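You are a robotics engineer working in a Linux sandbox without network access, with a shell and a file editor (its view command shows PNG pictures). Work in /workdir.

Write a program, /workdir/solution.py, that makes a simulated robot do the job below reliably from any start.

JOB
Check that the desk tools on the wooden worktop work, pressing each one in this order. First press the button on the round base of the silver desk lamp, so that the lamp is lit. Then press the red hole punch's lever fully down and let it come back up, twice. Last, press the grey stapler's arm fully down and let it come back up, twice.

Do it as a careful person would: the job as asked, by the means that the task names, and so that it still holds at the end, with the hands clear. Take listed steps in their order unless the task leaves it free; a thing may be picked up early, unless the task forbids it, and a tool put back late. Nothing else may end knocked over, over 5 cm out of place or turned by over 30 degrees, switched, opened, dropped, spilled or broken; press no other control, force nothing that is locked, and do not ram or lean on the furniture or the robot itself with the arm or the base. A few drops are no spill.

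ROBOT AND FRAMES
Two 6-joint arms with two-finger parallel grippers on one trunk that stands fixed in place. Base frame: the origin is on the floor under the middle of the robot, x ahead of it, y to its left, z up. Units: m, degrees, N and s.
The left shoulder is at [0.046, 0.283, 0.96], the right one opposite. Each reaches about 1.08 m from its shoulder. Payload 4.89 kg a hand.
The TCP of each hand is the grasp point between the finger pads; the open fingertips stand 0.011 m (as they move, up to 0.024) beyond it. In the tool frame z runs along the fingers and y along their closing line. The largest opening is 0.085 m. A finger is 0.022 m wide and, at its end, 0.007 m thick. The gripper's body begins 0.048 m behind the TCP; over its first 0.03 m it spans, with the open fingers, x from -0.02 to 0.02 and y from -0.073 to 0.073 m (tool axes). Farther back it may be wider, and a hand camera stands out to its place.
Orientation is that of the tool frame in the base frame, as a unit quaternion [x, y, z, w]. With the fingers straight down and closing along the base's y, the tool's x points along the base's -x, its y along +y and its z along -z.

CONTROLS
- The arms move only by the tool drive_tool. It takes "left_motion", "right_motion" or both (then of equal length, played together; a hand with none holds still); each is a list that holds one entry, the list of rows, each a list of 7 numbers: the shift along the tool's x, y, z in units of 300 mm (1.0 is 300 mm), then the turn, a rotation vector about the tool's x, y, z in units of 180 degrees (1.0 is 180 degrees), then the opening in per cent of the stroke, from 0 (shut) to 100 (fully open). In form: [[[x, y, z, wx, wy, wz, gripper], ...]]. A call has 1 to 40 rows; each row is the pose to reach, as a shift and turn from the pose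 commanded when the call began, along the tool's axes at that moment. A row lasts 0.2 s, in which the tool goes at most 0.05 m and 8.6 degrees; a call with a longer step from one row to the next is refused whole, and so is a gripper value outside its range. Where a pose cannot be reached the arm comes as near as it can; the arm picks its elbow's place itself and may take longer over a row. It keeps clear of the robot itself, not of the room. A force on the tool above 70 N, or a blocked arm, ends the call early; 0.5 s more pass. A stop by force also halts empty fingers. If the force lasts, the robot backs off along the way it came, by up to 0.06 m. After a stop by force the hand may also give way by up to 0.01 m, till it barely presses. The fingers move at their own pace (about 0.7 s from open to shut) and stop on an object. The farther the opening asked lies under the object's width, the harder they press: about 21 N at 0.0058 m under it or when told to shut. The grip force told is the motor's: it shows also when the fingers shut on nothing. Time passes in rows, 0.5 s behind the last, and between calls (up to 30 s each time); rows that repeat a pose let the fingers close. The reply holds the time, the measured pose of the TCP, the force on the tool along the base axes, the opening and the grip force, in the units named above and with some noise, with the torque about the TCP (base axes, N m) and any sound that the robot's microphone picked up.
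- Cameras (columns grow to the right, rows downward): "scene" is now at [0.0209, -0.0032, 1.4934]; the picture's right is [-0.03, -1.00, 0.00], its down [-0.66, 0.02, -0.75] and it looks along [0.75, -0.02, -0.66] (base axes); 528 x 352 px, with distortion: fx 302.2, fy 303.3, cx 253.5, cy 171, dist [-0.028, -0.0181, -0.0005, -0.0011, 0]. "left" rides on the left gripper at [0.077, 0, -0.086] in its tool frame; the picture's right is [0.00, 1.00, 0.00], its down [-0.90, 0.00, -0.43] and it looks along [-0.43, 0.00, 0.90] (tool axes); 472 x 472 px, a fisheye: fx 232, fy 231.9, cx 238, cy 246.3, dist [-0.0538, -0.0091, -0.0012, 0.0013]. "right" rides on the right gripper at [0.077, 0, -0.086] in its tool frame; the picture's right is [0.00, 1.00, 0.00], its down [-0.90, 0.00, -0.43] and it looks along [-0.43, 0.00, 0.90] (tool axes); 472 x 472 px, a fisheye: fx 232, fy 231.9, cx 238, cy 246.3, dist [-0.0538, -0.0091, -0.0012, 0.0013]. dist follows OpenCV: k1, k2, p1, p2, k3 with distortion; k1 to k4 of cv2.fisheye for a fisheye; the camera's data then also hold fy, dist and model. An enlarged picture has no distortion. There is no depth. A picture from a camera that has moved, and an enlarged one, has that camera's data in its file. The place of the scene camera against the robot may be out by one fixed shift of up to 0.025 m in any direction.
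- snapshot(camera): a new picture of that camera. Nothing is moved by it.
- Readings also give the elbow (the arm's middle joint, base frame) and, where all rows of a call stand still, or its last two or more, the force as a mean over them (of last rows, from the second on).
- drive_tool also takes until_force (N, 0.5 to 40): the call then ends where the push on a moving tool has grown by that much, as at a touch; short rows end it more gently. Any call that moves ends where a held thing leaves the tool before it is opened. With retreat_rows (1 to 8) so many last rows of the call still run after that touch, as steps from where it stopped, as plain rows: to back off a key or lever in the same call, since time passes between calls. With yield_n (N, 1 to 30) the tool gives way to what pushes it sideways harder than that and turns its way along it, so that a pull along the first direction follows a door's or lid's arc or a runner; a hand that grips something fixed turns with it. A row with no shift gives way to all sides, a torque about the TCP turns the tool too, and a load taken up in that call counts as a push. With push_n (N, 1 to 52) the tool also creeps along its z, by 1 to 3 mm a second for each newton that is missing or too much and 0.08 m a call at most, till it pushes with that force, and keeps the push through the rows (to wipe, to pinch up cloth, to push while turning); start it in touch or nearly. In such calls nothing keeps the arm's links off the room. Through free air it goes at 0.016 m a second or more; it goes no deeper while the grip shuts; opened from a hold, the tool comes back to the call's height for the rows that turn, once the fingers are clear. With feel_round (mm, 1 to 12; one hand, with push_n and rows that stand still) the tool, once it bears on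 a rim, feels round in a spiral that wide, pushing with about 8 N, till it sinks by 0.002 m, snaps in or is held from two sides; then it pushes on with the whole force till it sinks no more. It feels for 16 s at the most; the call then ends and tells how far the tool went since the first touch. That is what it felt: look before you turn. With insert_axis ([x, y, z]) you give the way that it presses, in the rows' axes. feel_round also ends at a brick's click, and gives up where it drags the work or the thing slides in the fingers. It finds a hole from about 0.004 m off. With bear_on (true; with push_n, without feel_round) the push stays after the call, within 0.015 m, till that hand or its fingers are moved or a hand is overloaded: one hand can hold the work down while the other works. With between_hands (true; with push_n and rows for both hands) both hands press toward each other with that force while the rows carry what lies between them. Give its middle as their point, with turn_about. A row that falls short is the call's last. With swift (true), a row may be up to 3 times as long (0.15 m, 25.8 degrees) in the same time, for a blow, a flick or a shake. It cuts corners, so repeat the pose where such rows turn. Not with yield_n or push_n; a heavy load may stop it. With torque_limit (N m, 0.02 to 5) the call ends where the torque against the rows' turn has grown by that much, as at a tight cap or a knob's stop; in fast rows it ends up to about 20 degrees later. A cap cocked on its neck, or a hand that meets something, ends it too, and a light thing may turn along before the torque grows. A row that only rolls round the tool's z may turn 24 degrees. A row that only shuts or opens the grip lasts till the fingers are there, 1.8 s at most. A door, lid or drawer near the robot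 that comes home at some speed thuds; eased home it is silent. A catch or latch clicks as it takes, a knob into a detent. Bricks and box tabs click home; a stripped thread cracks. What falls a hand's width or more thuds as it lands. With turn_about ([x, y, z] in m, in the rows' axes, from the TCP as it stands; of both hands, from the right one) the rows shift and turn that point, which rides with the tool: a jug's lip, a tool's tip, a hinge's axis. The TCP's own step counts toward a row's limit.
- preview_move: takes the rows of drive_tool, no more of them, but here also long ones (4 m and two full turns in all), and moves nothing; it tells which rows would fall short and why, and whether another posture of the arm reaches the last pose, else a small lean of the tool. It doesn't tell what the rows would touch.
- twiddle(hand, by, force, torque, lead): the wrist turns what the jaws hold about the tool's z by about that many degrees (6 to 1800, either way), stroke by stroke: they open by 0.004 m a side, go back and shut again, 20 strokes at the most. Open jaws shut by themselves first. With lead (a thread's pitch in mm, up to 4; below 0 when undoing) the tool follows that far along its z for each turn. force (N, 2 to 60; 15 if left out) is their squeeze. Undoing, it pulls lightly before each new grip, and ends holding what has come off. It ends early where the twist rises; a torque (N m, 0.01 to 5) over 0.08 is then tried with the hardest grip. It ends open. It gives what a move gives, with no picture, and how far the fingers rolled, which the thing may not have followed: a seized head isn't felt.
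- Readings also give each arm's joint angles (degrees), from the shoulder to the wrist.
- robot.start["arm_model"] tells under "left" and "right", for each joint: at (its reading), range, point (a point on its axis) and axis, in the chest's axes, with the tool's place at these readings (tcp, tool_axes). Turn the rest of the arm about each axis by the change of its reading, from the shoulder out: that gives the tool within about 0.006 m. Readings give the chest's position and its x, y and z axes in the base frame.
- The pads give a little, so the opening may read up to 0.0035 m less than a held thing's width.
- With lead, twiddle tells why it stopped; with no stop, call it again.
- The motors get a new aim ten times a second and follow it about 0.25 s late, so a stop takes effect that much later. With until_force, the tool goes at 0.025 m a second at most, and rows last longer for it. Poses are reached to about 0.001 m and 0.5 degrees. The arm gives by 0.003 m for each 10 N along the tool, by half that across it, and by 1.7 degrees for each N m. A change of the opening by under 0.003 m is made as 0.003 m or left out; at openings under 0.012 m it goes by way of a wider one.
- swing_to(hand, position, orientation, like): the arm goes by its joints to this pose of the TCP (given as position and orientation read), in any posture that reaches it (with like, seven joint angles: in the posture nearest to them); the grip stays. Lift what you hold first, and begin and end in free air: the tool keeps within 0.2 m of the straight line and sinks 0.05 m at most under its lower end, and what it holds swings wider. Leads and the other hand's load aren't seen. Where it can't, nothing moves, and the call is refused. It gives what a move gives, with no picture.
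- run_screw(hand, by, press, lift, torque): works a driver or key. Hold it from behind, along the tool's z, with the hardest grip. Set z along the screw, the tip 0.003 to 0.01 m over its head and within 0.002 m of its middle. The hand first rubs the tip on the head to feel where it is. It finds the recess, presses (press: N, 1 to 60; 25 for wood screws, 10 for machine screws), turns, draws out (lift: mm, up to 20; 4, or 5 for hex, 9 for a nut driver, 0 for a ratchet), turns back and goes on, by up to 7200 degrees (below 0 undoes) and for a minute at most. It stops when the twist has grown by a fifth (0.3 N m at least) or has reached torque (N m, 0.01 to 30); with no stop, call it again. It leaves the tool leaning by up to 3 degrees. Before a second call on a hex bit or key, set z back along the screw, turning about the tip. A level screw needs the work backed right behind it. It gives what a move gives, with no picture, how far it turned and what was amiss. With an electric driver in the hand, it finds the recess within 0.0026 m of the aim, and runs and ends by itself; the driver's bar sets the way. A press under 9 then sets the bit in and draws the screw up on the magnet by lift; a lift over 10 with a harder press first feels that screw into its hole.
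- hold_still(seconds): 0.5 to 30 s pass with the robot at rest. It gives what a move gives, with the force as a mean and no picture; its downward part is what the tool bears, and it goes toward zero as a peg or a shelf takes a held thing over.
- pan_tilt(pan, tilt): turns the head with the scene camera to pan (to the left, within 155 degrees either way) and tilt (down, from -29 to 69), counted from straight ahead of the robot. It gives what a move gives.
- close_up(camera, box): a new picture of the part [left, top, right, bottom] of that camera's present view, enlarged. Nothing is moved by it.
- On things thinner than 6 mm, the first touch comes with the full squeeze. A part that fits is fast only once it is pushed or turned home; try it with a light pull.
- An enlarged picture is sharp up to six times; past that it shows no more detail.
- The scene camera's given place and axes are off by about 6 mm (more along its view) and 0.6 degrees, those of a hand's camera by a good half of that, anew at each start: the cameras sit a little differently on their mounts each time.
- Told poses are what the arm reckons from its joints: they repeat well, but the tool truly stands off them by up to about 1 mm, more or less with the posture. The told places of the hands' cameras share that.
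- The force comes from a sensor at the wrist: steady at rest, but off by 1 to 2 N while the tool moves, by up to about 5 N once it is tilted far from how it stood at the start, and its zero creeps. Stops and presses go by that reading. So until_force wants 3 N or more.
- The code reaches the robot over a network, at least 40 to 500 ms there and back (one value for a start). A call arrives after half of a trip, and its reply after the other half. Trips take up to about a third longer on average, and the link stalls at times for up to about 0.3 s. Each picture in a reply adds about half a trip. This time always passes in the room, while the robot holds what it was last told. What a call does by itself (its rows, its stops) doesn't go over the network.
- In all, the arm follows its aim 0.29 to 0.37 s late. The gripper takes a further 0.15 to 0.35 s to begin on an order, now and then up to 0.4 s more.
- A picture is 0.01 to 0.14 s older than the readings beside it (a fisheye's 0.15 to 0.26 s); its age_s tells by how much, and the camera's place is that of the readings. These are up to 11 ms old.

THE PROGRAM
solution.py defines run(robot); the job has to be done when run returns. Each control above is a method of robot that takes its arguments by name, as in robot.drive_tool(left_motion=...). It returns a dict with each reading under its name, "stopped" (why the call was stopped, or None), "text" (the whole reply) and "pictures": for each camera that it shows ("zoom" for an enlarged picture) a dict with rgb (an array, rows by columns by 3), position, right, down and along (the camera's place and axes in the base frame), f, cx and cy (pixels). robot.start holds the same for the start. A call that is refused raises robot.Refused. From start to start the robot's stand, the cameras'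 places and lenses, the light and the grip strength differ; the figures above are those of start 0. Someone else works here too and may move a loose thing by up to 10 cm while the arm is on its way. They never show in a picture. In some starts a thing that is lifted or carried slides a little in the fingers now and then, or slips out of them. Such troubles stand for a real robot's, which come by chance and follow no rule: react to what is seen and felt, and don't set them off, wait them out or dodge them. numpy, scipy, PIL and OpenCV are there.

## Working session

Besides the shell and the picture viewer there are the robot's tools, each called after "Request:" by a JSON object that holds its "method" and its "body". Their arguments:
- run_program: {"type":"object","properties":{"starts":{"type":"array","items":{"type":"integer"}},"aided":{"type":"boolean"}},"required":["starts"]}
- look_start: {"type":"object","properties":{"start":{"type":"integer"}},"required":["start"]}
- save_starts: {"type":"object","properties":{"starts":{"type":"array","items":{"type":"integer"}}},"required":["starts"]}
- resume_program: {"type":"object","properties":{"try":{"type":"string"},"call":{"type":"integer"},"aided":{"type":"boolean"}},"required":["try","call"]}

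Start 0 reads:
t: 0.0
left_position: [0.5708, 0.2316, 1.1303]
left_orientation: [0.0, 1.0, 0.0, 0.0]
left_ft_force: [0.0, 0.0, 0.0]
left_ft_torque: [0.0, 0.0, 0.0]
left_gripper_width: 0.085
left_grasp_force: 0.1
left_joint angles: [6.0, 4.8, 0.0, 86.8, 91.7, 90.0, 6.0]
left_elbow: [0.0952, 0.409, 1.3832]
right_position: [0.563, -0.2845, 1.1628]
right_orientation: [0.0, 1.0, 0.0, 0.0]
right_ft_force: [0.0, 0.0, 0.0]
right_ft_torque: [0.0, 0.0, 0.0]
right_gripper_width: 0.085
right_grasp_force: 0.0
right_joint angles: [0.2, 1.6, 0.0, 85.5, 87.1, 90.0, 0.2]
right_elbow: [0.072, -0.4129, 1.385]
chest position: [-0.0, -0.0, 0.96]
chest axes: [[1.0, 0.0, 0.0], [0.0, 1.0, 0.0], [0.0, 0.0, 1.0]]
head pan, tilt: [-1.7, 41.6]
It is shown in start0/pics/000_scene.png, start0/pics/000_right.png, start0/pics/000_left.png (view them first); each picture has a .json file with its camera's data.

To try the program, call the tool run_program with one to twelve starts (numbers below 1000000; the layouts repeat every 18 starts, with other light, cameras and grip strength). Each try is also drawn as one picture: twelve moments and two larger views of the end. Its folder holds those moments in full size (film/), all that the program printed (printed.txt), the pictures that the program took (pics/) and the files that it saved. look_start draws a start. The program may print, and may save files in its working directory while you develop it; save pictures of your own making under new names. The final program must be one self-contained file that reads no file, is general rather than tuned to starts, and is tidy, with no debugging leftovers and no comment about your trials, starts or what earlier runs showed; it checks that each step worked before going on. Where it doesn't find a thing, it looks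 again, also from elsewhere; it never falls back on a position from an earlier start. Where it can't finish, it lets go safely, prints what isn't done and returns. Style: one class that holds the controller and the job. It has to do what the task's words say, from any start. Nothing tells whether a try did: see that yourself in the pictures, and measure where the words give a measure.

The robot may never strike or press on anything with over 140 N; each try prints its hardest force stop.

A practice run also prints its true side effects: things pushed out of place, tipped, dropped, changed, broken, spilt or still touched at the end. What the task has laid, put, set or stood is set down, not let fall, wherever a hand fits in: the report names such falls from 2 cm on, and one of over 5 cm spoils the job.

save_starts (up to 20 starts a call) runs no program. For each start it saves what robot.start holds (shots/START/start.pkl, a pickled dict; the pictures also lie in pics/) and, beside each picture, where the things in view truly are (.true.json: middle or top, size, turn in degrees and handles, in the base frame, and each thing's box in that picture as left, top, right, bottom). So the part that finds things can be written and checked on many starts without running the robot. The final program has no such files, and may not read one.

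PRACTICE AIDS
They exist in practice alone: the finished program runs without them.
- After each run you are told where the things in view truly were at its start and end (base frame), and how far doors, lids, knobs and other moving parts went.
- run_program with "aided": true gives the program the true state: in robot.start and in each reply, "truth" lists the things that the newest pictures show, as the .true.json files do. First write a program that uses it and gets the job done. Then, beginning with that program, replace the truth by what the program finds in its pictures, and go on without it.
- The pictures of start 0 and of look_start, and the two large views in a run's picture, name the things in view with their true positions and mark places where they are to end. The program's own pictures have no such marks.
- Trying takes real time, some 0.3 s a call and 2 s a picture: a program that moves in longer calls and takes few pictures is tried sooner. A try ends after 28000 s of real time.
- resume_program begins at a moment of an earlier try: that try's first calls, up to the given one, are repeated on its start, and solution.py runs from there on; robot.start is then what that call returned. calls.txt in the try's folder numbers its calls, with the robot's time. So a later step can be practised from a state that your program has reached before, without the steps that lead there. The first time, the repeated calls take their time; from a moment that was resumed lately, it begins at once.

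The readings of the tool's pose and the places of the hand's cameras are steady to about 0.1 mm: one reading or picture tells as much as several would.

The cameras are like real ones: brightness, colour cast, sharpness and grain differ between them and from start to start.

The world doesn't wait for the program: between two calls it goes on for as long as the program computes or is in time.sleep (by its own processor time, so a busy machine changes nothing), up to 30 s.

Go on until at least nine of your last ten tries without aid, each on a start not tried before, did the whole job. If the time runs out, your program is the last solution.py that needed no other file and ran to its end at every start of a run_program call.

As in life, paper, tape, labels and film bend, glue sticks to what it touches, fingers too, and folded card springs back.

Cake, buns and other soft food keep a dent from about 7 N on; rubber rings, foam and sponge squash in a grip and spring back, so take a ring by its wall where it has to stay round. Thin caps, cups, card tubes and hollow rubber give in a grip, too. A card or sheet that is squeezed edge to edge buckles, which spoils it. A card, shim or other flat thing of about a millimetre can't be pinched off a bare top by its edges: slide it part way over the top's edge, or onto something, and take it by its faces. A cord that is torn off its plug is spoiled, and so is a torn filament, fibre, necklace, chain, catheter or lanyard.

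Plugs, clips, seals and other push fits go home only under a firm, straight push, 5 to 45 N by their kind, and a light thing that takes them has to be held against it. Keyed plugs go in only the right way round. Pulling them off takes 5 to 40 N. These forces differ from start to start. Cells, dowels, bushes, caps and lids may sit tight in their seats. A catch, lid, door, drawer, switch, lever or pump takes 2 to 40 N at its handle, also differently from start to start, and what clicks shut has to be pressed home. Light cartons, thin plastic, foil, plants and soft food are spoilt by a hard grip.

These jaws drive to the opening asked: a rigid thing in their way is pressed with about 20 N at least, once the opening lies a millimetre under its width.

```bash
cd /workdir; ls -laR . | head -50; cat start0/pics/*.json; nproc; python3 -V; pip list 2>/dev/null
```

```text
.:
total 16
drwxr-xr-x  4 agent agent 4096 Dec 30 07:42 .
drwxr-xr-x 22 root  root  4096 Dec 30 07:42 ..
drwxr-xr-x  2 agent agent 4096 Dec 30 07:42 pics
drwxr-xr-x  3 agent agent 4096 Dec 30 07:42 start0

./pics:
total 8
drwxr-xr-x 2 agent agent 4096 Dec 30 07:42 .
drwxr-xr-x 4 agent agent 4096 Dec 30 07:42 ..

./start0:
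total 12
drwxr-xr-x 3 agent agent 4096 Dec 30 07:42 .
drwxr-xr-x 4 agent agent 4096 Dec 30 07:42 ..
drwxr-xr-x 2 agent agent 4096 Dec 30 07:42 pics

./start0/pics:
total 940
drwxr-xr-x 2 agent agent   4096 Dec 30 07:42 .
drwxr-xr-x 3 agent agent   4096 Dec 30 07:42 ..
-rw-r--r-- 1 agent agent    273 Jan  1  1970 000_left.json
-rw-r--r-- 1 agent agent 330227 Jan  1  1970 000_left.png
-rw-r--r-- 1 agent agent    270 Jan  1  1970 000_right.json
-rw-r--r-- 1 agent agent 309496 Jan  1  1970 000_right.png
-rw-r--r-- 1 agent agent    279 Jan  1  1970 000_scene.json
-rw-r--r-- 1 agent agent 297116 Jan  1  1970 000_scene.png
{"position": [0.4948, 0.2319, 1.2167], "right": [-0.0002, 1.0, 0.001], "down": [0.9023, -0.0002, 0.4311], "along": [0.4311, 0.0009, -0.9023], "f": 232.0, "cx": 238.0, "cy": 246.3, "fy": 231.9, "dist": [-0.0538, -0.0091, -0.0012, 0.0013], "model": "fisheye", "age_s": 0.188}{"position": [0.4861, -0.2844, 1.2481], "right": [0.0, 1.0, 0.0023], "down": [0.9025, -0.001, 0.4307], "along": [0.4307, 0.0021, -0.9025], "f": 232.0, "cx": 238.0, "cy": 246.3, "fy": 231.9, "dist": [-0.0538, -0.0091, -0.0012, 0.0013], "model": "fisheye", "age_s": 0.241}{"position": [0.0209, -0.0032, 1.4934], "right": [-0.0293, -0.9996, 0.0], "down": [-0.6637, 0.0194, -0.7478], "along": [0.7474, -0.0219, -0.664], "f": 302.2, "cx": 253.5, "cy": 171.0, "fy": 303.3, "dist": [-0.028, -0.0181, -0.0005, -0.0011, 0], "model": "radial", "age_s": 0.088}2
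Python 3.13.15
```

View /workdir/start0/pics/000_scene.png

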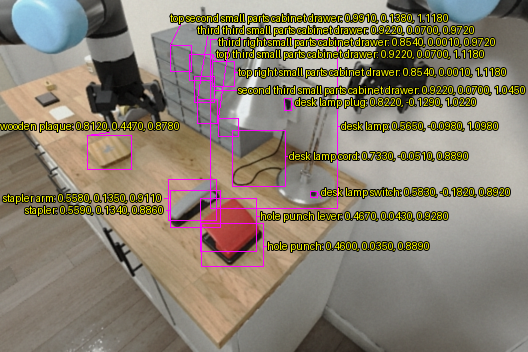

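View /workdir/start0/pics/000_right.png

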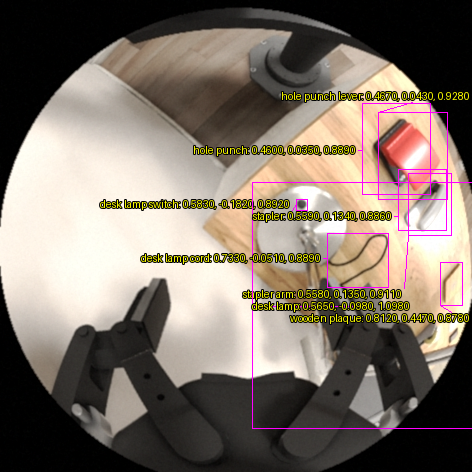

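View /workdir/start0/pics/000_left.png

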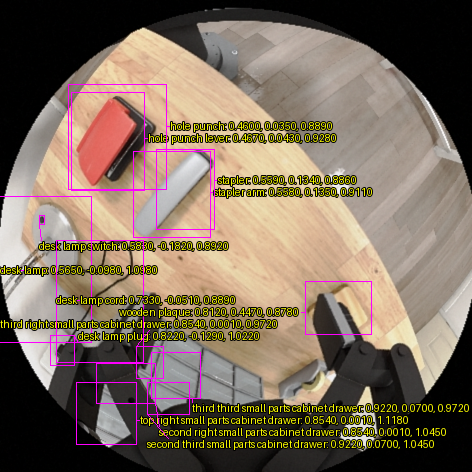

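Request:
{"method": "save_starts", "body": {"starts": [0,1,2,3,4,5,6,7,8,9,10,11,12,13,14,15,16,17]}}

```text
shots/0: start.pkl, pics/000_scene.true.json, pics/000_right.true.json, pics/000_left.true.json
shots/1: start.pkl, pics/000_scene.true.json, pics/000_right.true.json, pics/000_left.true.json
shots/2: start.pkl, pics/000_scene.true.json, pics/000_right.true.json, pics/000_left.true.json
shots/3: start.pkl, pics/000_scene.true.json, pics/000_right.true.json, pics/000_left.true.json
shots/4: start.pkl, pics/000_scene.true.json, pics/000_right.true.json, pics/000_left.true.json
shots/5: start.pkl, pics/000_scene.true.json, pics/000_right.true.json, pics/000_left.true.json
shots/6: start.pkl, pics/000_scene.true.json, pics/000_right.true.json, pics/000_left.true.json
shots/7: start.pkl, pics/000_scene.true.json, pics/000_right.true.json, pics/000_left.true.json
shots/8: start.pkl, pics/000_scene.true.json, pics/000_right.true.json, pics/000_left.true.json
shots/9: start.pkl, pics/000_scene.true.json, pics/000_right.true.json, pics/000_left.true.json
shots/10: start.pkl, pics/000_scene.true.json, pics/000_right.true.json, pics/000_left.true.json
shots/11: start.pkl, pics/000_scene.true.json, pics/000_right.true.json, pics/000_left.true.json
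shots/12: start.pkl, pics/000_scene.true.json, pics/000_right.true.json, pics/000_left.true.json
shots/13: start.pkl, pics/000_scene.true.json, pics/000_right.true.json, pics/000_left.true.json
shots/14: start.pkl, pics/000_scene.true.json, pics/000_right.true.json, pics/000_left.true.json
shots/15: start.pkl, pics/000_scene.true.json, pics/000_right.true.json, pics/000_left.true.json
shots/16: start.pkl, pics/000_scene.true.json, pics/000_right.true.json, pics/000_left.true.json
shots/17: start.pkl, pics/000_scene.true.json, pics/000_right.true.json, pics/000_left.true.json
```

```bash
cd /workdir; ls -R shots/0; cat shots/0/pics/000_scene.true.json; echo; python3 -c "
import pickle
s=pickle.load(open('shots/0/start.pkl','rb'))
for k,v in s.items():
    if k=='pictures':
        for c,p in v.items(): print(c,{a:(b if a!='rgb' else b.shape) for a,b in p.items()})
    else: print(k,':',v)
"
```

```text
shots/0:
pics
start.pkl

shots/0/pics:
000_left.json
000_left.png
000_left.true.json
000_right.json
000_right.png
000_right.true.json
000_scene.json
000_scene.png
000_scene.true.json
{"time_s": 0.0, "things": [{"name": "desk lamp switch", "centre": [0.583, -0.182, 0.892], "handles": [[0.583, -0.182, 0.895]], "moves": "slides", "axis": [0.0, 0.0, -1.0], "now": -0.0, "shut_open": [0.0, 0.002], "box": [310, 191, 317, 197]}, {"name": "hole punch lever", "centre": [0.467, 0.043, 0.928], "handles": [[0.486, 0.061, 0.942]], "moves": "turns", "axis": [-0.71, 0.71, 0.0], "pivot": [0.439, 0.015, 0.904], "now": -0.0, "shut_open": [0.0, 16.0], "box": [200, 198, 256, 251]}, {"name": "stapler arm", "centre": [0.558, 0.135, 0.911], "handles": [[0.587, 0.106, 0.926]], "moves": "turns", "axis": [0.71, 0.71, 0.0], "pivot": [0.517, 0.176, 0.894], "now": -0.0, "shut_open": [0.0, 9.0], "box":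 [168, 179, 216, 220]}, {"name": "desk lamp", "centre": [0.565, -0.098, 1.098], "size": [0.17, 0.374, 0.456], "yaw": -135.0, "tilt": 0, "foot_top_z": [0.87, 1.326], "box": [210, 39, 337, 208]}, {"name": "stapler", "centre": [0.559, 0.134, 0.886], "size": [0.15, 0.038, 0.032], "yaw": 135.0, "tilt": 0, "foot_top_z": [0.87, 0.902], "box": [170, 190, 220, 227]}, {"name": "desk lamp plug", "centre": [0.822, -0.129, 1.022], "size": [0.026, 0.045, 0.042], "yaw": -135.0, "tilt": 90, "foot_top_z": [1.0, 1.045], "box": [284, 98, 291, 110]}, {"name": "hole punch", "centre": [0.46, 0.035, 0.889], "size": [0.115, 0.105, 0.038], "yaw": 135.0, "tilt": 0, "foot_top_z": [0.87, 0.908], "box": [201, 223, 263, 266]}, {"name": "top right small parts cabinet drawer", "centre": [0.854, 0.001, 1.118], "handles": [[0.795, 0.06, 1.133]], "moves": "slides", "axis": [-0.71, 0.71, 0.0], "now": 0.0, "shut_open": [0.0, 0.125], "box": [212, 61, 234, 86]}, {"name": "second right small parts cabinet drawer", "centre": [0.854, 0.001, 1.045], "handles": [[0.795, 0.06, 1.06]], "moves": "slides", "axis": [-0.71, 0.71, 0.0], "now": 0.0, "shut_open": [0.0, 0.125]}, {"name": "top third small parts cabinet drawer", "centre": [0.922, 0.07, 1.118], "handles": [[0.864, 0.128, 1.133]], "moves": "slides", "axis": [-0.71, 0.71, 0.0], "now": 0.0, "shut_open": [0.0, 0.125], "box": [189, 54, 212, 80]}, {"name": "second third small parts cabinet drawer", "centre": [0.922, 0.07, 1.045], "handles": [[0.864, 0.128, 1.06]], "moves": "slides", "axis": [-0.71, 0.71, 0.0], "now": 0.0, "shut_open": [0.0, 0.125], "box": [194, 76, 214, 102]}, {"name": "third right small parts cabinet drawer", "centre": [0.854, 0.001, 0.972], "handles": [[0.795, 0.06, 0.987]], "moves": "slides", "axis": [-0.71, 0.71, 0.0], "now": 0.0, "shut_open": [0.0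, 0.125], "box": [218, 118, 238, 136]}, {"name": "desk lamp cord", "centre": [0.733, -0.051, 0.889], "corners": [[0.696, -0.11, 0.878], [0.816, -0.123, 1.0], [0.673, 0.037, 0.873], [0.644, 0.017, 0.873]], "top_z": 1.0, "box": [232, 130, 285, 186]}, {"name": "wooden plaque", "centre": [0.812, 0.447, 0.878], "size": [0.14, 0.1, 0.016], "yaw": -140.0, "tilt": 0, "foot_top_z": [0.87, 0.886], "box": [87, 135, 131, 169]}, {"name": "third third small parts cabinet drawer", "centre": [0.922, 0.07, 0.972], "handles": [[0.864, 0.128, 0.987]], "moves": "slides", "axis": [-0.71, 0.71, 0.0], "now": 0.0, "shut_open": [0.0, 0.125], "box": [197, 99, 217, 123]}, {"name": "top second small parts cabinet drawer", "centre": [0.991, 0.138, 1.118], "handles": [[0.932, 0.197, 1.133]], "moves": "slides", "axis": [-0.71, 0.71, 0.0], "now": 0.0, "shut_open": [0.0, 0.125], "box": [170, 45, 191, 71]}]}
stopped : None
text : t: 0.0
left_position: [0.5708, 0.2316, 1.1303]
left_orientation: [0.0, 1.0, 0.0, 0.0]
left_ft_force: [0.0, 0.0, 0.0]
left_ft_torque: [0.0, 0.0, 0.0]
left_gripper_width: 0.085
left_grasp_force: 0.1
left_joint angles: [6.0, 4.8, 0.0, 86.8, 91.7, 90.0, 6.0]
left_elbow: [0.0952, 0.409, 1.3832]
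right_position: [0.563, -0.2845, 1.1628]
right_orientation: [0.0, 1.0, 0.0, 0.0]
right_ft_force: [0.0, 0.0, 0.0]
right_ft_torque: [0.0, 0.0, 0.0]
right_gripper_width: 0.085
right_grasp_force: 0.0
right_joint angles: [0.2, 1.6, 0.0, 85.5, 87.1, 90.0, 0.2]
right_elbow: [0.072, -0.4129, 1.385]
chest position: [-0.0, -0.0, 0.96]
chest axes: [[1.0, 0.0, 0.0], [0.0, 1.0, 0.0], [0.0, 0.0, 1.0]]
head pan, tilt: [-1.7, 41.6]
t : 0.0
left_position : [0.5708, 0.2316, 1.1303]
left_orientation : [0.0, 1.0, 0.0, 0.0]
left_ft_force : [0.0, 0.0, 0.0]
left_ft_torque : [0.0, 0.0, 0.0]
left_gripper_width : 0.085
left_grasp_force : 0.1
left_joint angles : [6.0, 4.8, 0.0, 86.8, 91.7, 90.0, 6.0]
left_elbow : [0.0952, 0.409, 1.3832]
right_position : [0.563, -0.2845, 1.1628]
right_orientation : [0.0, 1.0, 0.0, 0.0]
right_ft_force : [0.0, 0.0, 0.0]
right_ft_torque : [0.0, 0.0, 0.0]
right_gripper_width : 0.085
right_grasp_force : 0.0
right_joint angles : [0.2, 1.6, 0.0, 85.5, 87.1, 90.0, 0.2]
right_elbow : [0.072, -0.4129, 1.385]
chest position : [-0.0, -0.0, 0.96]
chest axes : [[1.0, 0.0, 0.0], [0.0, 1.0, 0.0], [0.0, 0.0, 1.0]]
head pan, tilt : [-1.7, 41.6]
scene {'position': array([ 0.0209, -0.0032,  1.4934]), 'right': array([-0.0293, -0.9996,  0.    ]), 'down': array([-0.6637,  0.0194, -0.7478]), 'along': array([ 0.7474, -0.0219, -0.664 ]), 'f': 302.2, 'cx': 253.5, 'cy': 171.0, 'fy': 303.3, 'dist': array([-0.028 , -0.0181, -0.0005, -0.0011,  0.    ]), 'model': 'radial', 'age_s': 0.088, 'rgb': (352, 528, 3)}
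right {'position': array([ 0.4861, -0.2844,  1.2481]), 'right': array([0.    , 1.    , 0.0023]), 'down': array([ 0.9025, -0.001 ,  0.4307]), 'along': array([ 0.4307,  0.0021, -0.9025]), 'f': 232.0, 'cx': 238.0, 'cy': 246.3, 'fy': 231.9, 'dist': array([-0.0538, -0.0091, -0.0012,  0.0013]), 'model': 'fisheye', 'age_s': 0.241, 'rgb': (472, 472, 3)}
left {'position': array([0.4948, 0.2319, 1.2167]), 'right': array([-2.e-04,  1.e+00,  1.e-03]), 'down': array([ 9.023e-01, -2.000e-04,  4.311e-01]), 'along': array([ 4.311e-01,  9.000e-04, -9.023e-01]), 'f': 232.0, 'cx': 238.0, 'cy': 246.3, 'fy': 231.9, 'dist': array([-0.0538, -0.0091, -0.0012,  0.0013]), 'model': 'fisheye', 'age_s': 0.188, 'rgb': (472, 472, 3)}
arm_model : {'left': {'at': [5.95, 4.83, 0.0, 86.83, 91.67, 89.97, 5.95], 'range': [[-170.0, 170.0], [-95.0, 112.0], [0.0, 0.0], [2.0, 164.0], [-66.0, 273.0], [-170.0, 170.0], [-175.0, 175.0]], 'point': [[0.06, 0.42, 0.0], [0.0457, 0.2827, 0.0], [0.0457, 0.2827, 0.0], [0.0949, 0.4093, 0.4235], [0.4846, 0.3687, 0.4122], [0.4714, 0.2424, 0.4122], [0.5709, 0.2319, 0.3122]], 'axis': [[0.0, 0.0, -1.0], [0.1037, 0.9946, 0.0], [0.0, 0.0, 0.0], [0.1037, 0.9946, 0.0], [-0.1037, -0.9946, 0.0], [0.9946, -0.1037, 0.0003], [-0.0002, 0.0006, 1.0]], 'slides': [False, False, False, False, False, False, False], 'tcp': [0.5709, 0.2318, 0.1702], 'tool_axes': [[-1.0, 0.0, -0.0002], [0.0, 1.0, -0.0006], [0.0002, -0.0006, -1.0]]}, 'right': {'at': [0.15, 1.6, 0.0, 85.49, 87.09, 89.96, 0.16], 'range': [[-170.0, 170.0], [-95.0, 112.0], [0.0, 0.0], [2.0, 164.0], [-66.0, 273.0], [-170.0, 170.0], [-175.0, 175.0]], 'point': [[0.06, -0.42, 0.0], [0.0596, -0.282, 0.0], [0.0596, -0.282, 0.0], [0.0719, -0.413, 0.4248], [0.4634, -0.4119, 0.4447], [0.463, -0.2849, 0.4447], [0.563, -0.2846, 0.3448]], 'axis':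 [[0.0, 0.0, 1.0], [-0.0027, 1.0, 0.0], [0.0, 0.0, 0.0], [-0.0027, 1.0, 0.0], [0.0027, -1.0, 0.0], [-1.0, -0.0027, -0.0001], [0.0001, 0.0007, -1.0]], 'slides': [False, False, False, False, False, False, False], 'tcp': [0.563, -0.2845, 0.2027], 'tool_axes': [[-1.0, 0.0001, -0.0001], [0.0001, 1.0, 0.0007], [0.0001, 0.0007, -1.0]]}}
```

```bash
cd /workdir; mkdir -p dev; cat > dev/sheet.py <<'E'
import pickle,numpy as np,cv2,sys
from PIL import Image
for part in range(2):
    ims=[]
    for i in range(part*9,part*9+9):
        s=pickle.load(open(f'shots/{i}/start.pkl','rb'))
        im=np.ascontiguousarray(s['pictures']['scene']['rgb']).copy()
        cv2.putText(im,str(i),(5,25),0,0.9,(255,255,0),2)
        ims.append(cv2.resize(im,(528,352)))
    Image.fromarray(np.vstack([np.hstack(ims[r*3:r*3+3]) for r in range(3)])).save(f'dev/scene{part}.png')
E
python3 dev/sheet.py
```

```text
(no output)
```

View /workdir/dev/scene0.png

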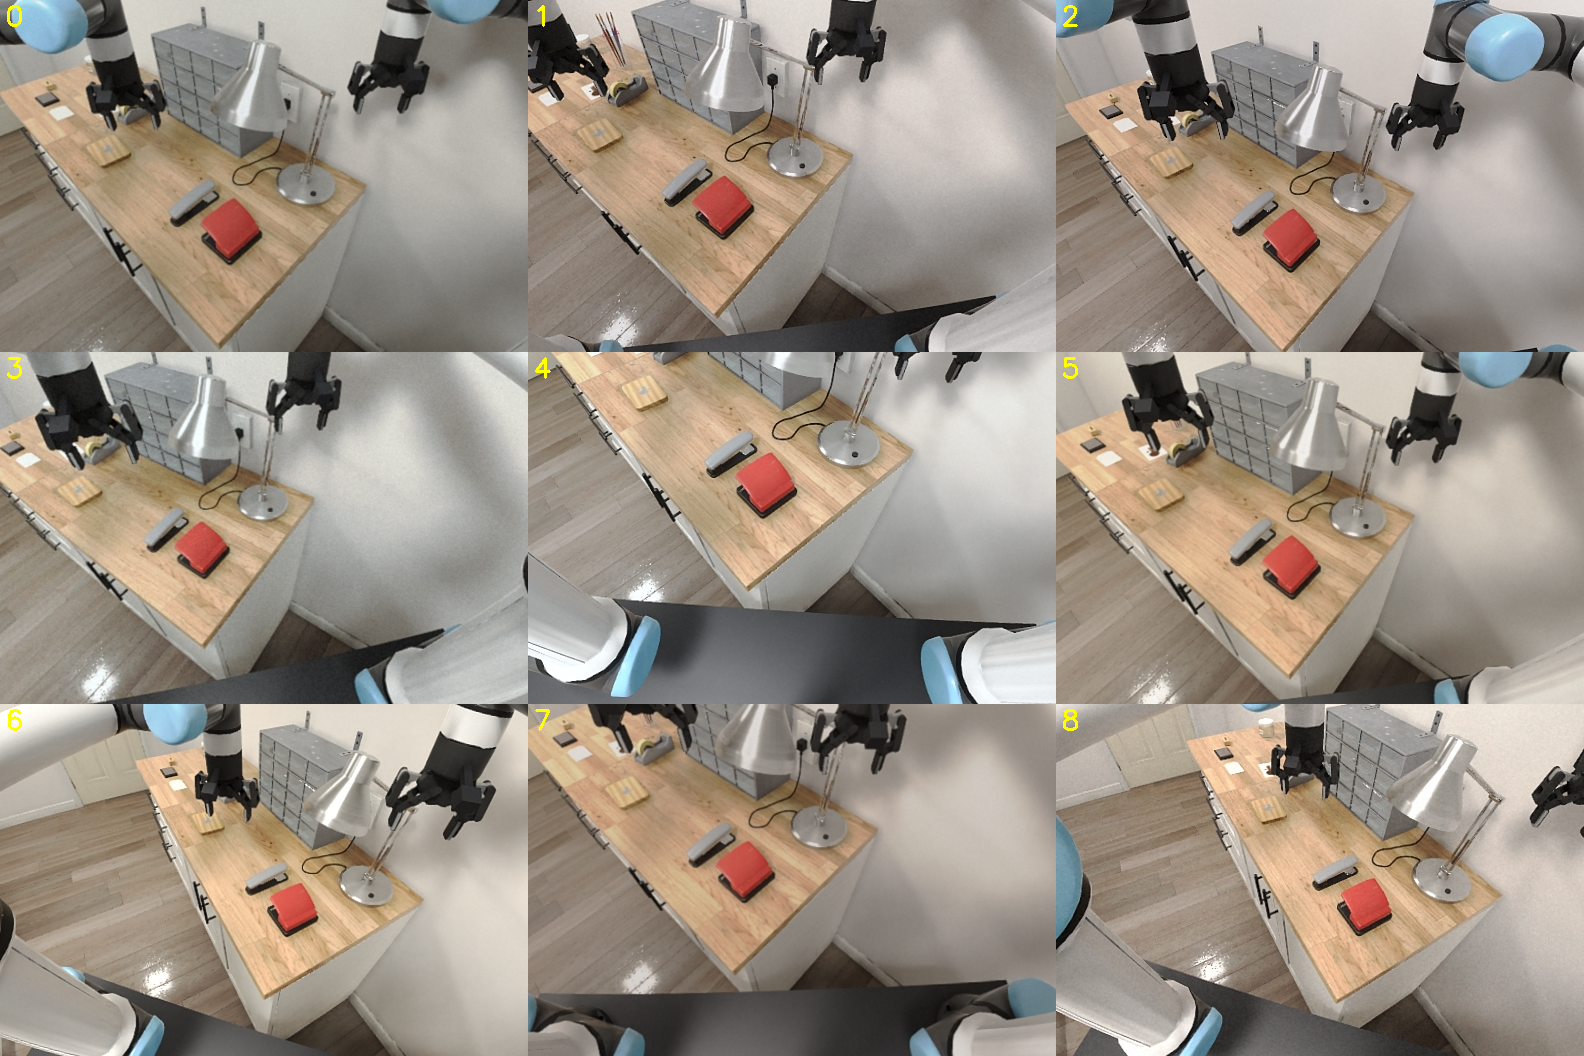

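View /workdir/dev/scene1.png

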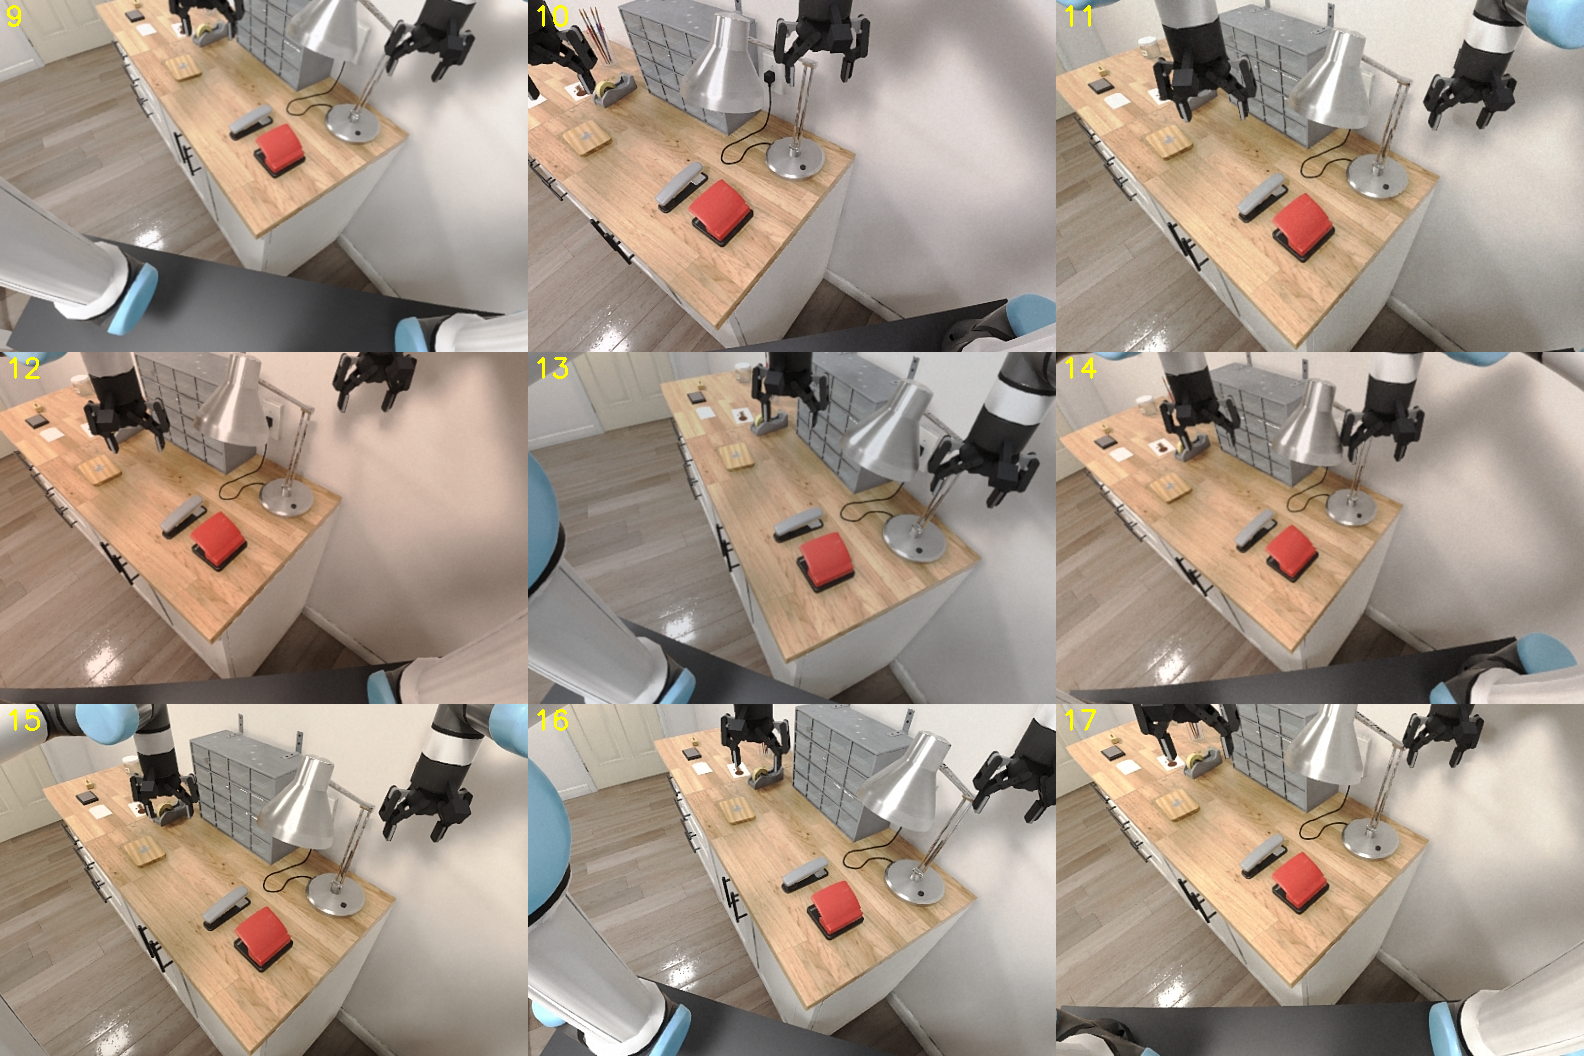

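```bash
cd /workdir; cat > dev/tab.py <<'E'
import json,pickle,sys
for i in map(int,sys.argv[1:]):
    T={}
    for c in ['scene','left','right']:
        for t in json.load(open(f'shots/{i}/pics/000_{c}.true.json'))['things']: T.setdefault(t['name'],t)
    s=pickle.load(open(f'shots/{i}/start.pkl','rb'))
    print('==',i,'L',s['left_position'],'R',s['right_position'],'chest',s['chest position'][2],s['head pan, tilt'], s['left_orientation'])
    for n in ['desk lamp','desk lamp switch','hole punch','hole punch lever','stapler','stapler arm']:
        t=T.get(n)
        if t: print('  ',n,*[t[k] for k in ('centre','size','yaw','foot_top_z','handles','pivot','shut_open') if k in t])
        else: print('  ',n,'MISSING')
    print('   other:',[n for n in T if not any(k in n for k in('desk lamp','hole punch','stapler','drawer'))])
E
python3 dev/tab.py $(seq 0 17)
```

```text
== 0 L [0.5708, 0.2316, 1.1303] R [0.563, -0.2845, 1.1628] chest 0.96 [-1.7, 41.6] [0.0, 1.0, 0.0, 0.0]
   desk lamp [0.565, -0.098, 1.098] [0.17, 0.374, 0.456] -135.0 [0.87, 1.326]
   desk lamp switch [0.583, -0.182, 0.892] [[0.583, -0.182, 0.895]] [0.0, 0.002]
   hole punch [0.46, 0.035, 0.889] [0.115, 0.105, 0.038] 135.0 [0.87, 0.908]
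   hole punch lever [0.467, 0.043, 0.928] [[0.486, 0.061, 0.942]] [0.439, 0.015, 0.904] [0.0, 16.0]
   stapler [0.559, 0.134, 0.886] [0.15, 0.038, 0.032] 135.0 [0.87, 0.902]
   stapler arm [0.558, 0.135, 0.911] [[0.587, 0.106, 0.926]] [0.517, 0.176, 0.894] [0.0, 9.0]
   other: ['wooden plaque']
== 1 L [0.5685, 0.3364, 1.1547] R [0.5206, -0.2069, 1.1774] chest 0.96 [-6.7, 48.0] [0.0, 1.0, 0.0, 0.0]
   desk lamp [0.529, -0.063, 1.098] [0.17, 0.374, 0.456] -135.0 [0.87, 1.326]
   desk lamp switch [0.547, -0.147, 0.892] [[0.547, -0.147, 0.895]] [0.0, 0.002]
   hole punch [0.424, 0.071, 0.889] [0.115, 0.105, 0.038] 135.0 [0.87, 0.908]
   hole punch lever [0.432, 0.078, 0.928] [[0.45, 0.097, 0.942]] [0.404, 0.05, 0.904] [0.0, 16.0]
   stapler [0.523, 0.17, 0.886] [0.15, 0.038, 0.032] 135.0 [0.87, 0.902]
   stapler arm [0.522, 0.171, 0.911] [[0.552, 0.141, 0.926]] [0.482, 0.211, 0.894] [0.0, 9.0]
   other: ['wing nut', 'wooden plaque', 'aa battery']
== 2 L [0.4465, 0.1601, 1.2098] R [0.4853, -0.2798, 1.1415] chest 0.9599 [-3.6, 41.7] [0.0, 1.0, 0.0, 0.0]
   desk lamp [0.529, -0.133, 1.098] [0.17, 0.374, 0.456] -135.0 [0.87, 1.326]
   desk lamp switch [0.547, -0.217, 0.892] [[0.547, -0.217, 0.895]] [0.0, 0.002]
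   hole punch [0.424, 0.0, 0.889] [0.115, 0.105, 0.038] 135.0 [0.87, 0.908]
   hole punch lever [0.432, 0.007, 0.928] [[0.45, 0.026, 0.942]] [0.404, -0.02, 0.904] [0.0, 16.0]
   stapler [0.523, 0.099, 0.886] [0.15, 0.038, 0.032] 135.0 [0.87, 0.902]
   stapler arm [0.522, 0.1, 0.911] [[0.552, 0.071, 0.926]] [0.482, 0.141, 0.894] [0.0, 9.0]
   other: []
== 3 L [0.4463, 0.1598, 1.2152] R [0.5166, -0.2167, 1.2018] chest 0.96 [-11.2, 47.6] [0.0, 1.0, 0.0, 0.0]
   desk lamp [0.565, -0.098, 1.098] [0.17, 0.374, 0.456] -135.0 [0.87, 1.326]
   desk lamp switch [0.583, -0.182, 0.892] [[0.583, -0.182, 0.895]] [0.0, 0.002]
   hole punch [0.46, 0.035, 0.889] [0.115, 0.105, 0.038] 135.0 [0.87, 0.908]
   hole punch lever [0.467, 0.043, 0.928] [[0.486, 0.061, 0.942]] [0.439, 0.015, 0.904] [0.0, 16.0]
   stapler [0.559, 0.134, 0.886] [0.15, 0.038, 0.032] 135.0 [0.87, 0.902]
   stapler arm [0.558, 0.135, 0.911] [[0.587, 0.106, 0.926]] [0.517, 0.176, 0.894] [0.0, 9.0]
   other: []
== 4 L [0.5663, 0.2222, 1.1619] R [0.5155, -0.221, 1.141] chest 0.96 [3.8, 59.5] [0.0, 1.0, 0.0, 0.0]
   desk lamp [0.529, -0.063, 1.098] [0.17, 0.374, 0.456] -135.0 [0.87, 1.326]
   desk lamp switch [0.547, -0.147, 0.892] [[0.547, -0.147, 0.895]] [0.0, 0.002]
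   hole punch [0.424, 0.071, 0.889] [0.115, 0.105, 0.038] 135.0 [0.87, 0.908]
   hole punch lever [0.432, 0.078, 0.928] [[0.45, 0.097, 0.942]] [0.404, 0.05, 0.904] [0.0, 16.0]
   stapler [0.523, 0.17, 0.886] [0.15, 0.038, 0.032] 135.0 [0.87, 0.902]
   stapler arm [0.522, 0.171, 0.911] [[0.552, 0.141, 0.926]] [0.482, 0.211, 0.894] [0.0, 9.0]
   other: []
== 5 L [0.5258, 0.1945, 1.1955] R [0.5216, -0.2939, 1.1259] chest 0.96 [-5.5, 45.7] [0.0, 1.0, 0.0, 0.0]
   desk lamp [0.529, -0.133, 1.098] [0.17, 0.374, 0.456] -135.0 [0.87, 1.326]
   desk lamp switch [0.547, -0.217, 0.892] [[0.547, -0.217, 0.895]] [0.0, 0.002]
   hole punch [0.424, 0.0, 0.889] [0.115, 0.105, 0.038] 135.0 [0.87, 0.908]
   hole punch lever [0.432, 0.007, 0.928] [[0.45, 0.026, 0.942]] [0.404, -0.02, 0.904] [0.0, 16.0]
   stapler [0.523, 0.099, 0.886] [0.15, 0.038, 0.032] 135.0 [0.87, 0.902]
   stapler arm [0.522, 0.1, 0.911] [[0.552, 0.071, 0.926]] [0.482, 0.141, 0.894] [0.0, 9.0]
   other: ['wing nut']
== 6 L [0.5111, 0.2298, 1.1433] R [0.4473, -0.157, 1.2283] chest 0.96 [16.6, 46.2] [0.0, 1.0, 0.0, 0.0]
   desk lamp [0.565, -0.098, 1.098] [0.17, 0.374, 0.456] -135.0 [0.87, 1.326]
   desk lamp switch [0.583, -0.182, 0.892] [[0.583, -0.182, 0.895]] [0.0, 0.002]
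   hole punch [0.46, 0.035, 0.889] [0.115, 0.105, 0.038] 135.0 [0.87, 0.908]
   hole punch lever [0.467, 0.043, 0.928] [[0.486, 0.061, 0.942]] [0.439, 0.015, 0.904] [0.0, 16.0]
   stapler [0.559, 0.134, 0.886] [0.15, 0.038, 0.032] 135.0 [0.87, 0.902]
   stapler arm [0.558, 0.135, 0.911] [[0.587, 0.106, 0.926]] [0.517, 0.176, 0.894] [0.0, 9.0]
   other: []
== 7 L [0.4387, 0.1809, 1.2297] R [0.4531, -0.1403, 1.1732] chest 0.9599 [-2.1, 54.9] [0.0, 1.0, 0.0, 0.001]
   desk lamp [0.529, -0.063, 1.098] [0.17, 0.374, 0.456] -135.0 [0.87, 1.326]
   desk lamp switch [0.547, -0.147, 0.892] [[0.547, -0.147, 0.895]] [0.0, 0.002]
   hole punch [0.424, 0.071, 0.889] [0.115, 0.105, 0.038] 135.0 [0.87, 0.908]
   hole punch lever [0.432, 0.078, 0.928] [[0.45, 0.097, 0.942]] [0.404, 0.05, 0.904] [0.0, 16.0]
   stapler [0.523, 0.17, 0.886] [0.15, 0.038, 0.032] 135.0 [0.87, 0.902]
   stapler arm [0.522, 0.171, 0.911] [[0.552, 0.141, 0.926]] [0.482, 0.211, 0.894] [0.0, 9.0]
   other: []
== 8 L [0.526, 0.1937, 1.1435] R [0.4755, -0.2969, 1.2017] chest 0.96 [15.7, 48.7] [0.0, 1.0, 0.0, 0.0]
   desk lamp [0.529, -0.133, 1.098] [0.17, 0.374, 0.456] -135.0 [0.87, 1.326]
   desk lamp switch [0.547, -0.217, 0.892] [[0.547, -0.217, 0.895]] [0.0, 0.002]
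   hole punch [0.424, 0.0, 0.889] [0.115, 0.105, 0.038] 135.0 [0.87, 0.908]
   hole punch lever [0.432, 0.007, 0.928] [[0.45, 0.026, 0.942]] [0.404, -0.02, 0.904] [0.0, 16.0]
   stapler [0.523, 0.099, 0.886] [0.15, 0.038, 0.032] 135.0 [0.87, 0.902]
   stapler arm [0.522, 0.1, 0.911] [[0.552, 0.071, 0.926]] [0.482, 0.141, 0.894] [0.0, 9.0]
   other: ['wooden plaque']
== 9 L [0.5171, 0.2157, 1.1794] R [0.5183, -0.2137, 1.1431] chest 0.96 [10.6, 54.6] [0.0, 1.0, 0.001, 0.0]
   desk lamp [0.565, -0.098, 1.098] [0.17, 0.374, 0.456] -135.0 [0.87, 1.326]
   desk lamp switch [0.583, -0.182, 0.892] [[0.583, -0.182, 0.895]] [0.0, 0.002]
   hole punch [0.46, 0.035, 0.889] [0.115, 0.105, 0.038] 135.0 [0.87, 0.908]
   hole punch lever [0.467, 0.043, 0.928] [[0.486, 0.061, 0.942]] [0.439, 0.015, 0.904] [0.0, 16.0]
   stapler [0.559, 0.134, 0.886] [0.15, 0.038, 0.032] 135.0 [0.87, 0.902]
   stapler arm [0.558, 0.135, 0.911] [[0.587, 0.106, 0.926]] [0.517, 0.176, 0.894] [0.0, 9.0]
   other: []
== 10 L [0.4815, 0.2878, 1.2173] R [0.4538, -0.1373, 1.2159] chest 0.9601 [-8.4, 47.4] [0.0, 1.0, 0.0, 0.0]
   desk lamp [0.529, -0.063, 1.098] [0.17, 0.374, 0.456] -135.0 [0.87, 1.326]
   desk lamp switch [0.547, -0.147, 0.892] [[0.547, -0.147, 0.895]] [0.0, 0.002]
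   hole punch [0.424, 0.071, 0.889] [0.115, 0.105, 0.038] 135.0 [0.87, 0.908]
   hole punch lever [0.432, 0.078, 0.928] [[0.45, 0.097, 0.942]] [0.404, 0.05, 0.904] [0.0, 16.0]
   stapler [0.523, 0.17, 0.886] [0.15, 0.038, 0.032] 135.0 [0.87, 0.902]
   stapler arm [0.522, 0.171, 0.911] [[0.552, 0.141, 0.926]] [0.482, 0.211, 0.894] [0.0, 9.0]
   other: []
== 11 L [0.4526, 0.1416, 1.1941] R [0.4759, -0.2963, 1.1437] chest 0.96 [-2.2, 43.8] [0.0, 1.0, 0.0, 0.0]
   desk lamp [0.529, -0.133, 1.098] [0.17, 0.374, 0.456] -135.0 [0.87, 1.326]
   desk lamp switch [0.547, -0.217, 0.892] [[0.547, -0.217, 0.895]] [0.0, 0.002]
   hole punch [0.424, 0.0, 0.889] [0.115, 0.105, 0.038] 135.0 [0.87, 0.908]
   hole punch lever [0.432, 0.007, 0.928] [[0.45, 0.026, 0.942]] [0.404, -0.02, 0.904] [0.0, 16.0]
   stapler [0.523, 0.099, 0.886] [0.15, 0.038, 0.032] 135.0 [0.87, 0.902]
   stapler arm [0.522, 0.1, 0.911] [[0.552, 0.071, 0.926]] [0.482, 0.141, 0.894] [0.0, 9.0]
   other: []
== 12 L [0.5295, 0.1835, 1.1438] R [0.5473, -0.2838, 1.2101] chest 0.96 [-4.6, 49.3] [0.0, 1.0, 0.001, 0.0]
   desk lamp [0.565, -0.098, 1.098] [0.17, 0.374, 0.456] -135.0 [0.87, 1.326]
   desk lamp switch [0.583, -0.182, 0.892] [[0.583, -0.182, 0.895]] [0.0, 0.002]
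   hole punch [0.46, 0.035, 0.889] [0.115, 0.105, 0.038] 135.0 [0.87, 0.908]
   hole punch lever [0.467, 0.043, 0.928] [[0.486, 0.061, 0.942]] [0.439, 0.015, 0.904] [0.0, 16.0]
   stapler [0.559, 0.134, 0.886] [0.15, 0.038, 0.032] 135.0 [0.87, 0.902]
   stapler arm [0.558, 0.135, 0.911] [[0.587, 0.106, 0.926]] [0.517, 0.176, 0.894] [0.0, 9.0]
   other: []
== 13 L [0.5213, 0.2058, 1.1969] R [0.4547, -0.1327, 1.1573] chest 0.96 [19.5, 47.5] [0.0, 1.0, 0.0, 0.0]
   desk lamp [0.529, -0.063, 1.098] [0.17, 0.374, 0.456] -135.0 [0.87, 1.326]
   desk lamp switch [0.547, -0.147, 0.892] [[0.547, -0.147, 0.895]] [0.0, 0.002]
   hole punch [0.424, 0.071, 0.889] [0.115, 0.105, 0.038] 135.0 [0.87, 0.908]
   hole punch lever [0.432, 0.078, 0.928] [[0.45, 0.097, 0.942]] [0.404, 0.05, 0.904] [0.0, 16.0]
   stapler [0.523, 0.17, 0.886] [0.15, 0.038, 0.032] 135.0 [0.87, 0.902]
   stapler arm [0.522, 0.171, 0.911] [[0.552, 0.141, 0.926]] [0.482, 0.211, 0.894] [0.0, 9.0]
   other: []
== 14 L [0.5384, 0.1558, 1.177] R [0.4376, -0.1828, 1.1825] chest 0.96 [-5.8, 48.5] [0.0, 1.0, 0.0, 0.0]
   desk lamp [0.529, -0.133, 1.098] [0.17, 0.374, 0.456] -135.0 [0.87, 1.326]
   desk lamp switch [0.547, -0.217, 0.892] [[0.547, -0.217, 0.895]] [0.0, 0.002]
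   hole punch [0.424, 0.0, 0.889] [0.115, 0.105, 0.038] 135.0 [0.87, 0.908]
   hole punch lever [0.432, 0.007, 0.928] [[0.45, 0.026, 0.942]] [0.404, -0.02, 0.904] [0.0, 16.0]
   stapler [0.523, 0.099, 0.886] [0.15, 0.038, 0.032] 135.0 [0.87, 0.902]
   stapler arm [0.522, 0.1, 0.911] [[0.552, 0.071, 0.926]] [0.482, 0.141, 0.894] [0.0, 9.0]
   other: []
== 15 L [0.6116, 0.2298, 1.1286] R [0.4856, -0.2793, 1.1688] chest 0.9601 [2.3, 43.1] [0.0, 1.0, 0.0, 0.0]
   desk lamp [0.529, -0.133, 1.098] [0.17, 0.374, 0.456] -135.0 [0.87, 1.326]
   desk lamp switch [0.547, -0.217, 0.892] [[0.547, -0.217, 0.895]] [0.0, 0.002]
   hole punch MISSING
   hole punch lever [0.432, 0.007, 0.928] [[0.45, 0.026, 0.942]] [0.404, -0.02, 0.904] [0.0, 16.0]
   stapler [0.523, 0.099, 0.886] [0.15, 0.038, 0.032] 135.0 [0.87, 0.902]
   stapler arm [0.522, 0.1, 0.911] [[0.552, 0.071, 0.926]] [0.482, 0.141, 0.894] [0.0, 9.0]
   other: ['wing nut', 'wooden plaque']
== 16 L [0.5638, 0.2424, 1.1824] R [0.5037, -0.2474, 1.1989] chest 0.96 [15.5, 48.2] [0.0, 1.0, 0.0, 0.0]
   desk lamp [0.529, -0.133, 1.098] [0.17, 0.374, 0.456] -135.0 [0.87, 1.326]
   desk lamp switch [0.547, -0.217, 0.892] [[0.547, -0.217, 0.895]] [0.0, 0.002]
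   hole punch [0.424, 0.0, 0.889] [0.115, 0.105, 0.038] 135.0 [0.87, 0.908]
   hole punch lever [0.432, 0.007, 0.928] [[0.45, 0.026, 0.942]] [0.404, -0.02, 0.904] [0.0, 16.0]
   stapler [0.523, 0.099, 0.886] [0.15, 0.038, 0.032] 135.0 [0.87, 0.902]
   stapler arm [0.522, 0.1, 0.911] [[0.552, 0.071, 0.926]] [0.482, 0.141, 0.894] [0.0, 9.0]
   other: ['wooden plaque', 'wing nut']
== 17 L [0.4482, 0.1555, 1.2326] R [0.5591, -0.2916, 1.1453] chest 0.9601 [-1.0, 51.7] [0.0, 1.0, 0.0, 0.0]
   desk lamp [0.529, -0.133, 1.098] [0.17, 0.374, 0.456] -135.0 [0.87, 1.326]
   desk lamp switch [0.547, -0.217, 0.892] [[0.547, -0.217, 0.895]] [0.0, 0.002]
   hole punch [0.424, 0.0, 0.889] [0.115, 0.105, 0.038] 135.0 [0.87, 0.908]
   hole punch lever [0.432, 0.007, 0.928] [[0.45, 0.026, 0.942]] [0.404, -0.02, 0.904] [0.0, 16.0]
   stapler [0.523, 0.099, 0.886] [0.15, 0.038, 0.032] 135.0 [0.87, 0.902]
   stapler arm [0.522, 0.1, 0.911] [[0.552, 0.071, 0.926]] [0.482, 0.141, 0.894] [0.0, 9.0]
   other: []
```

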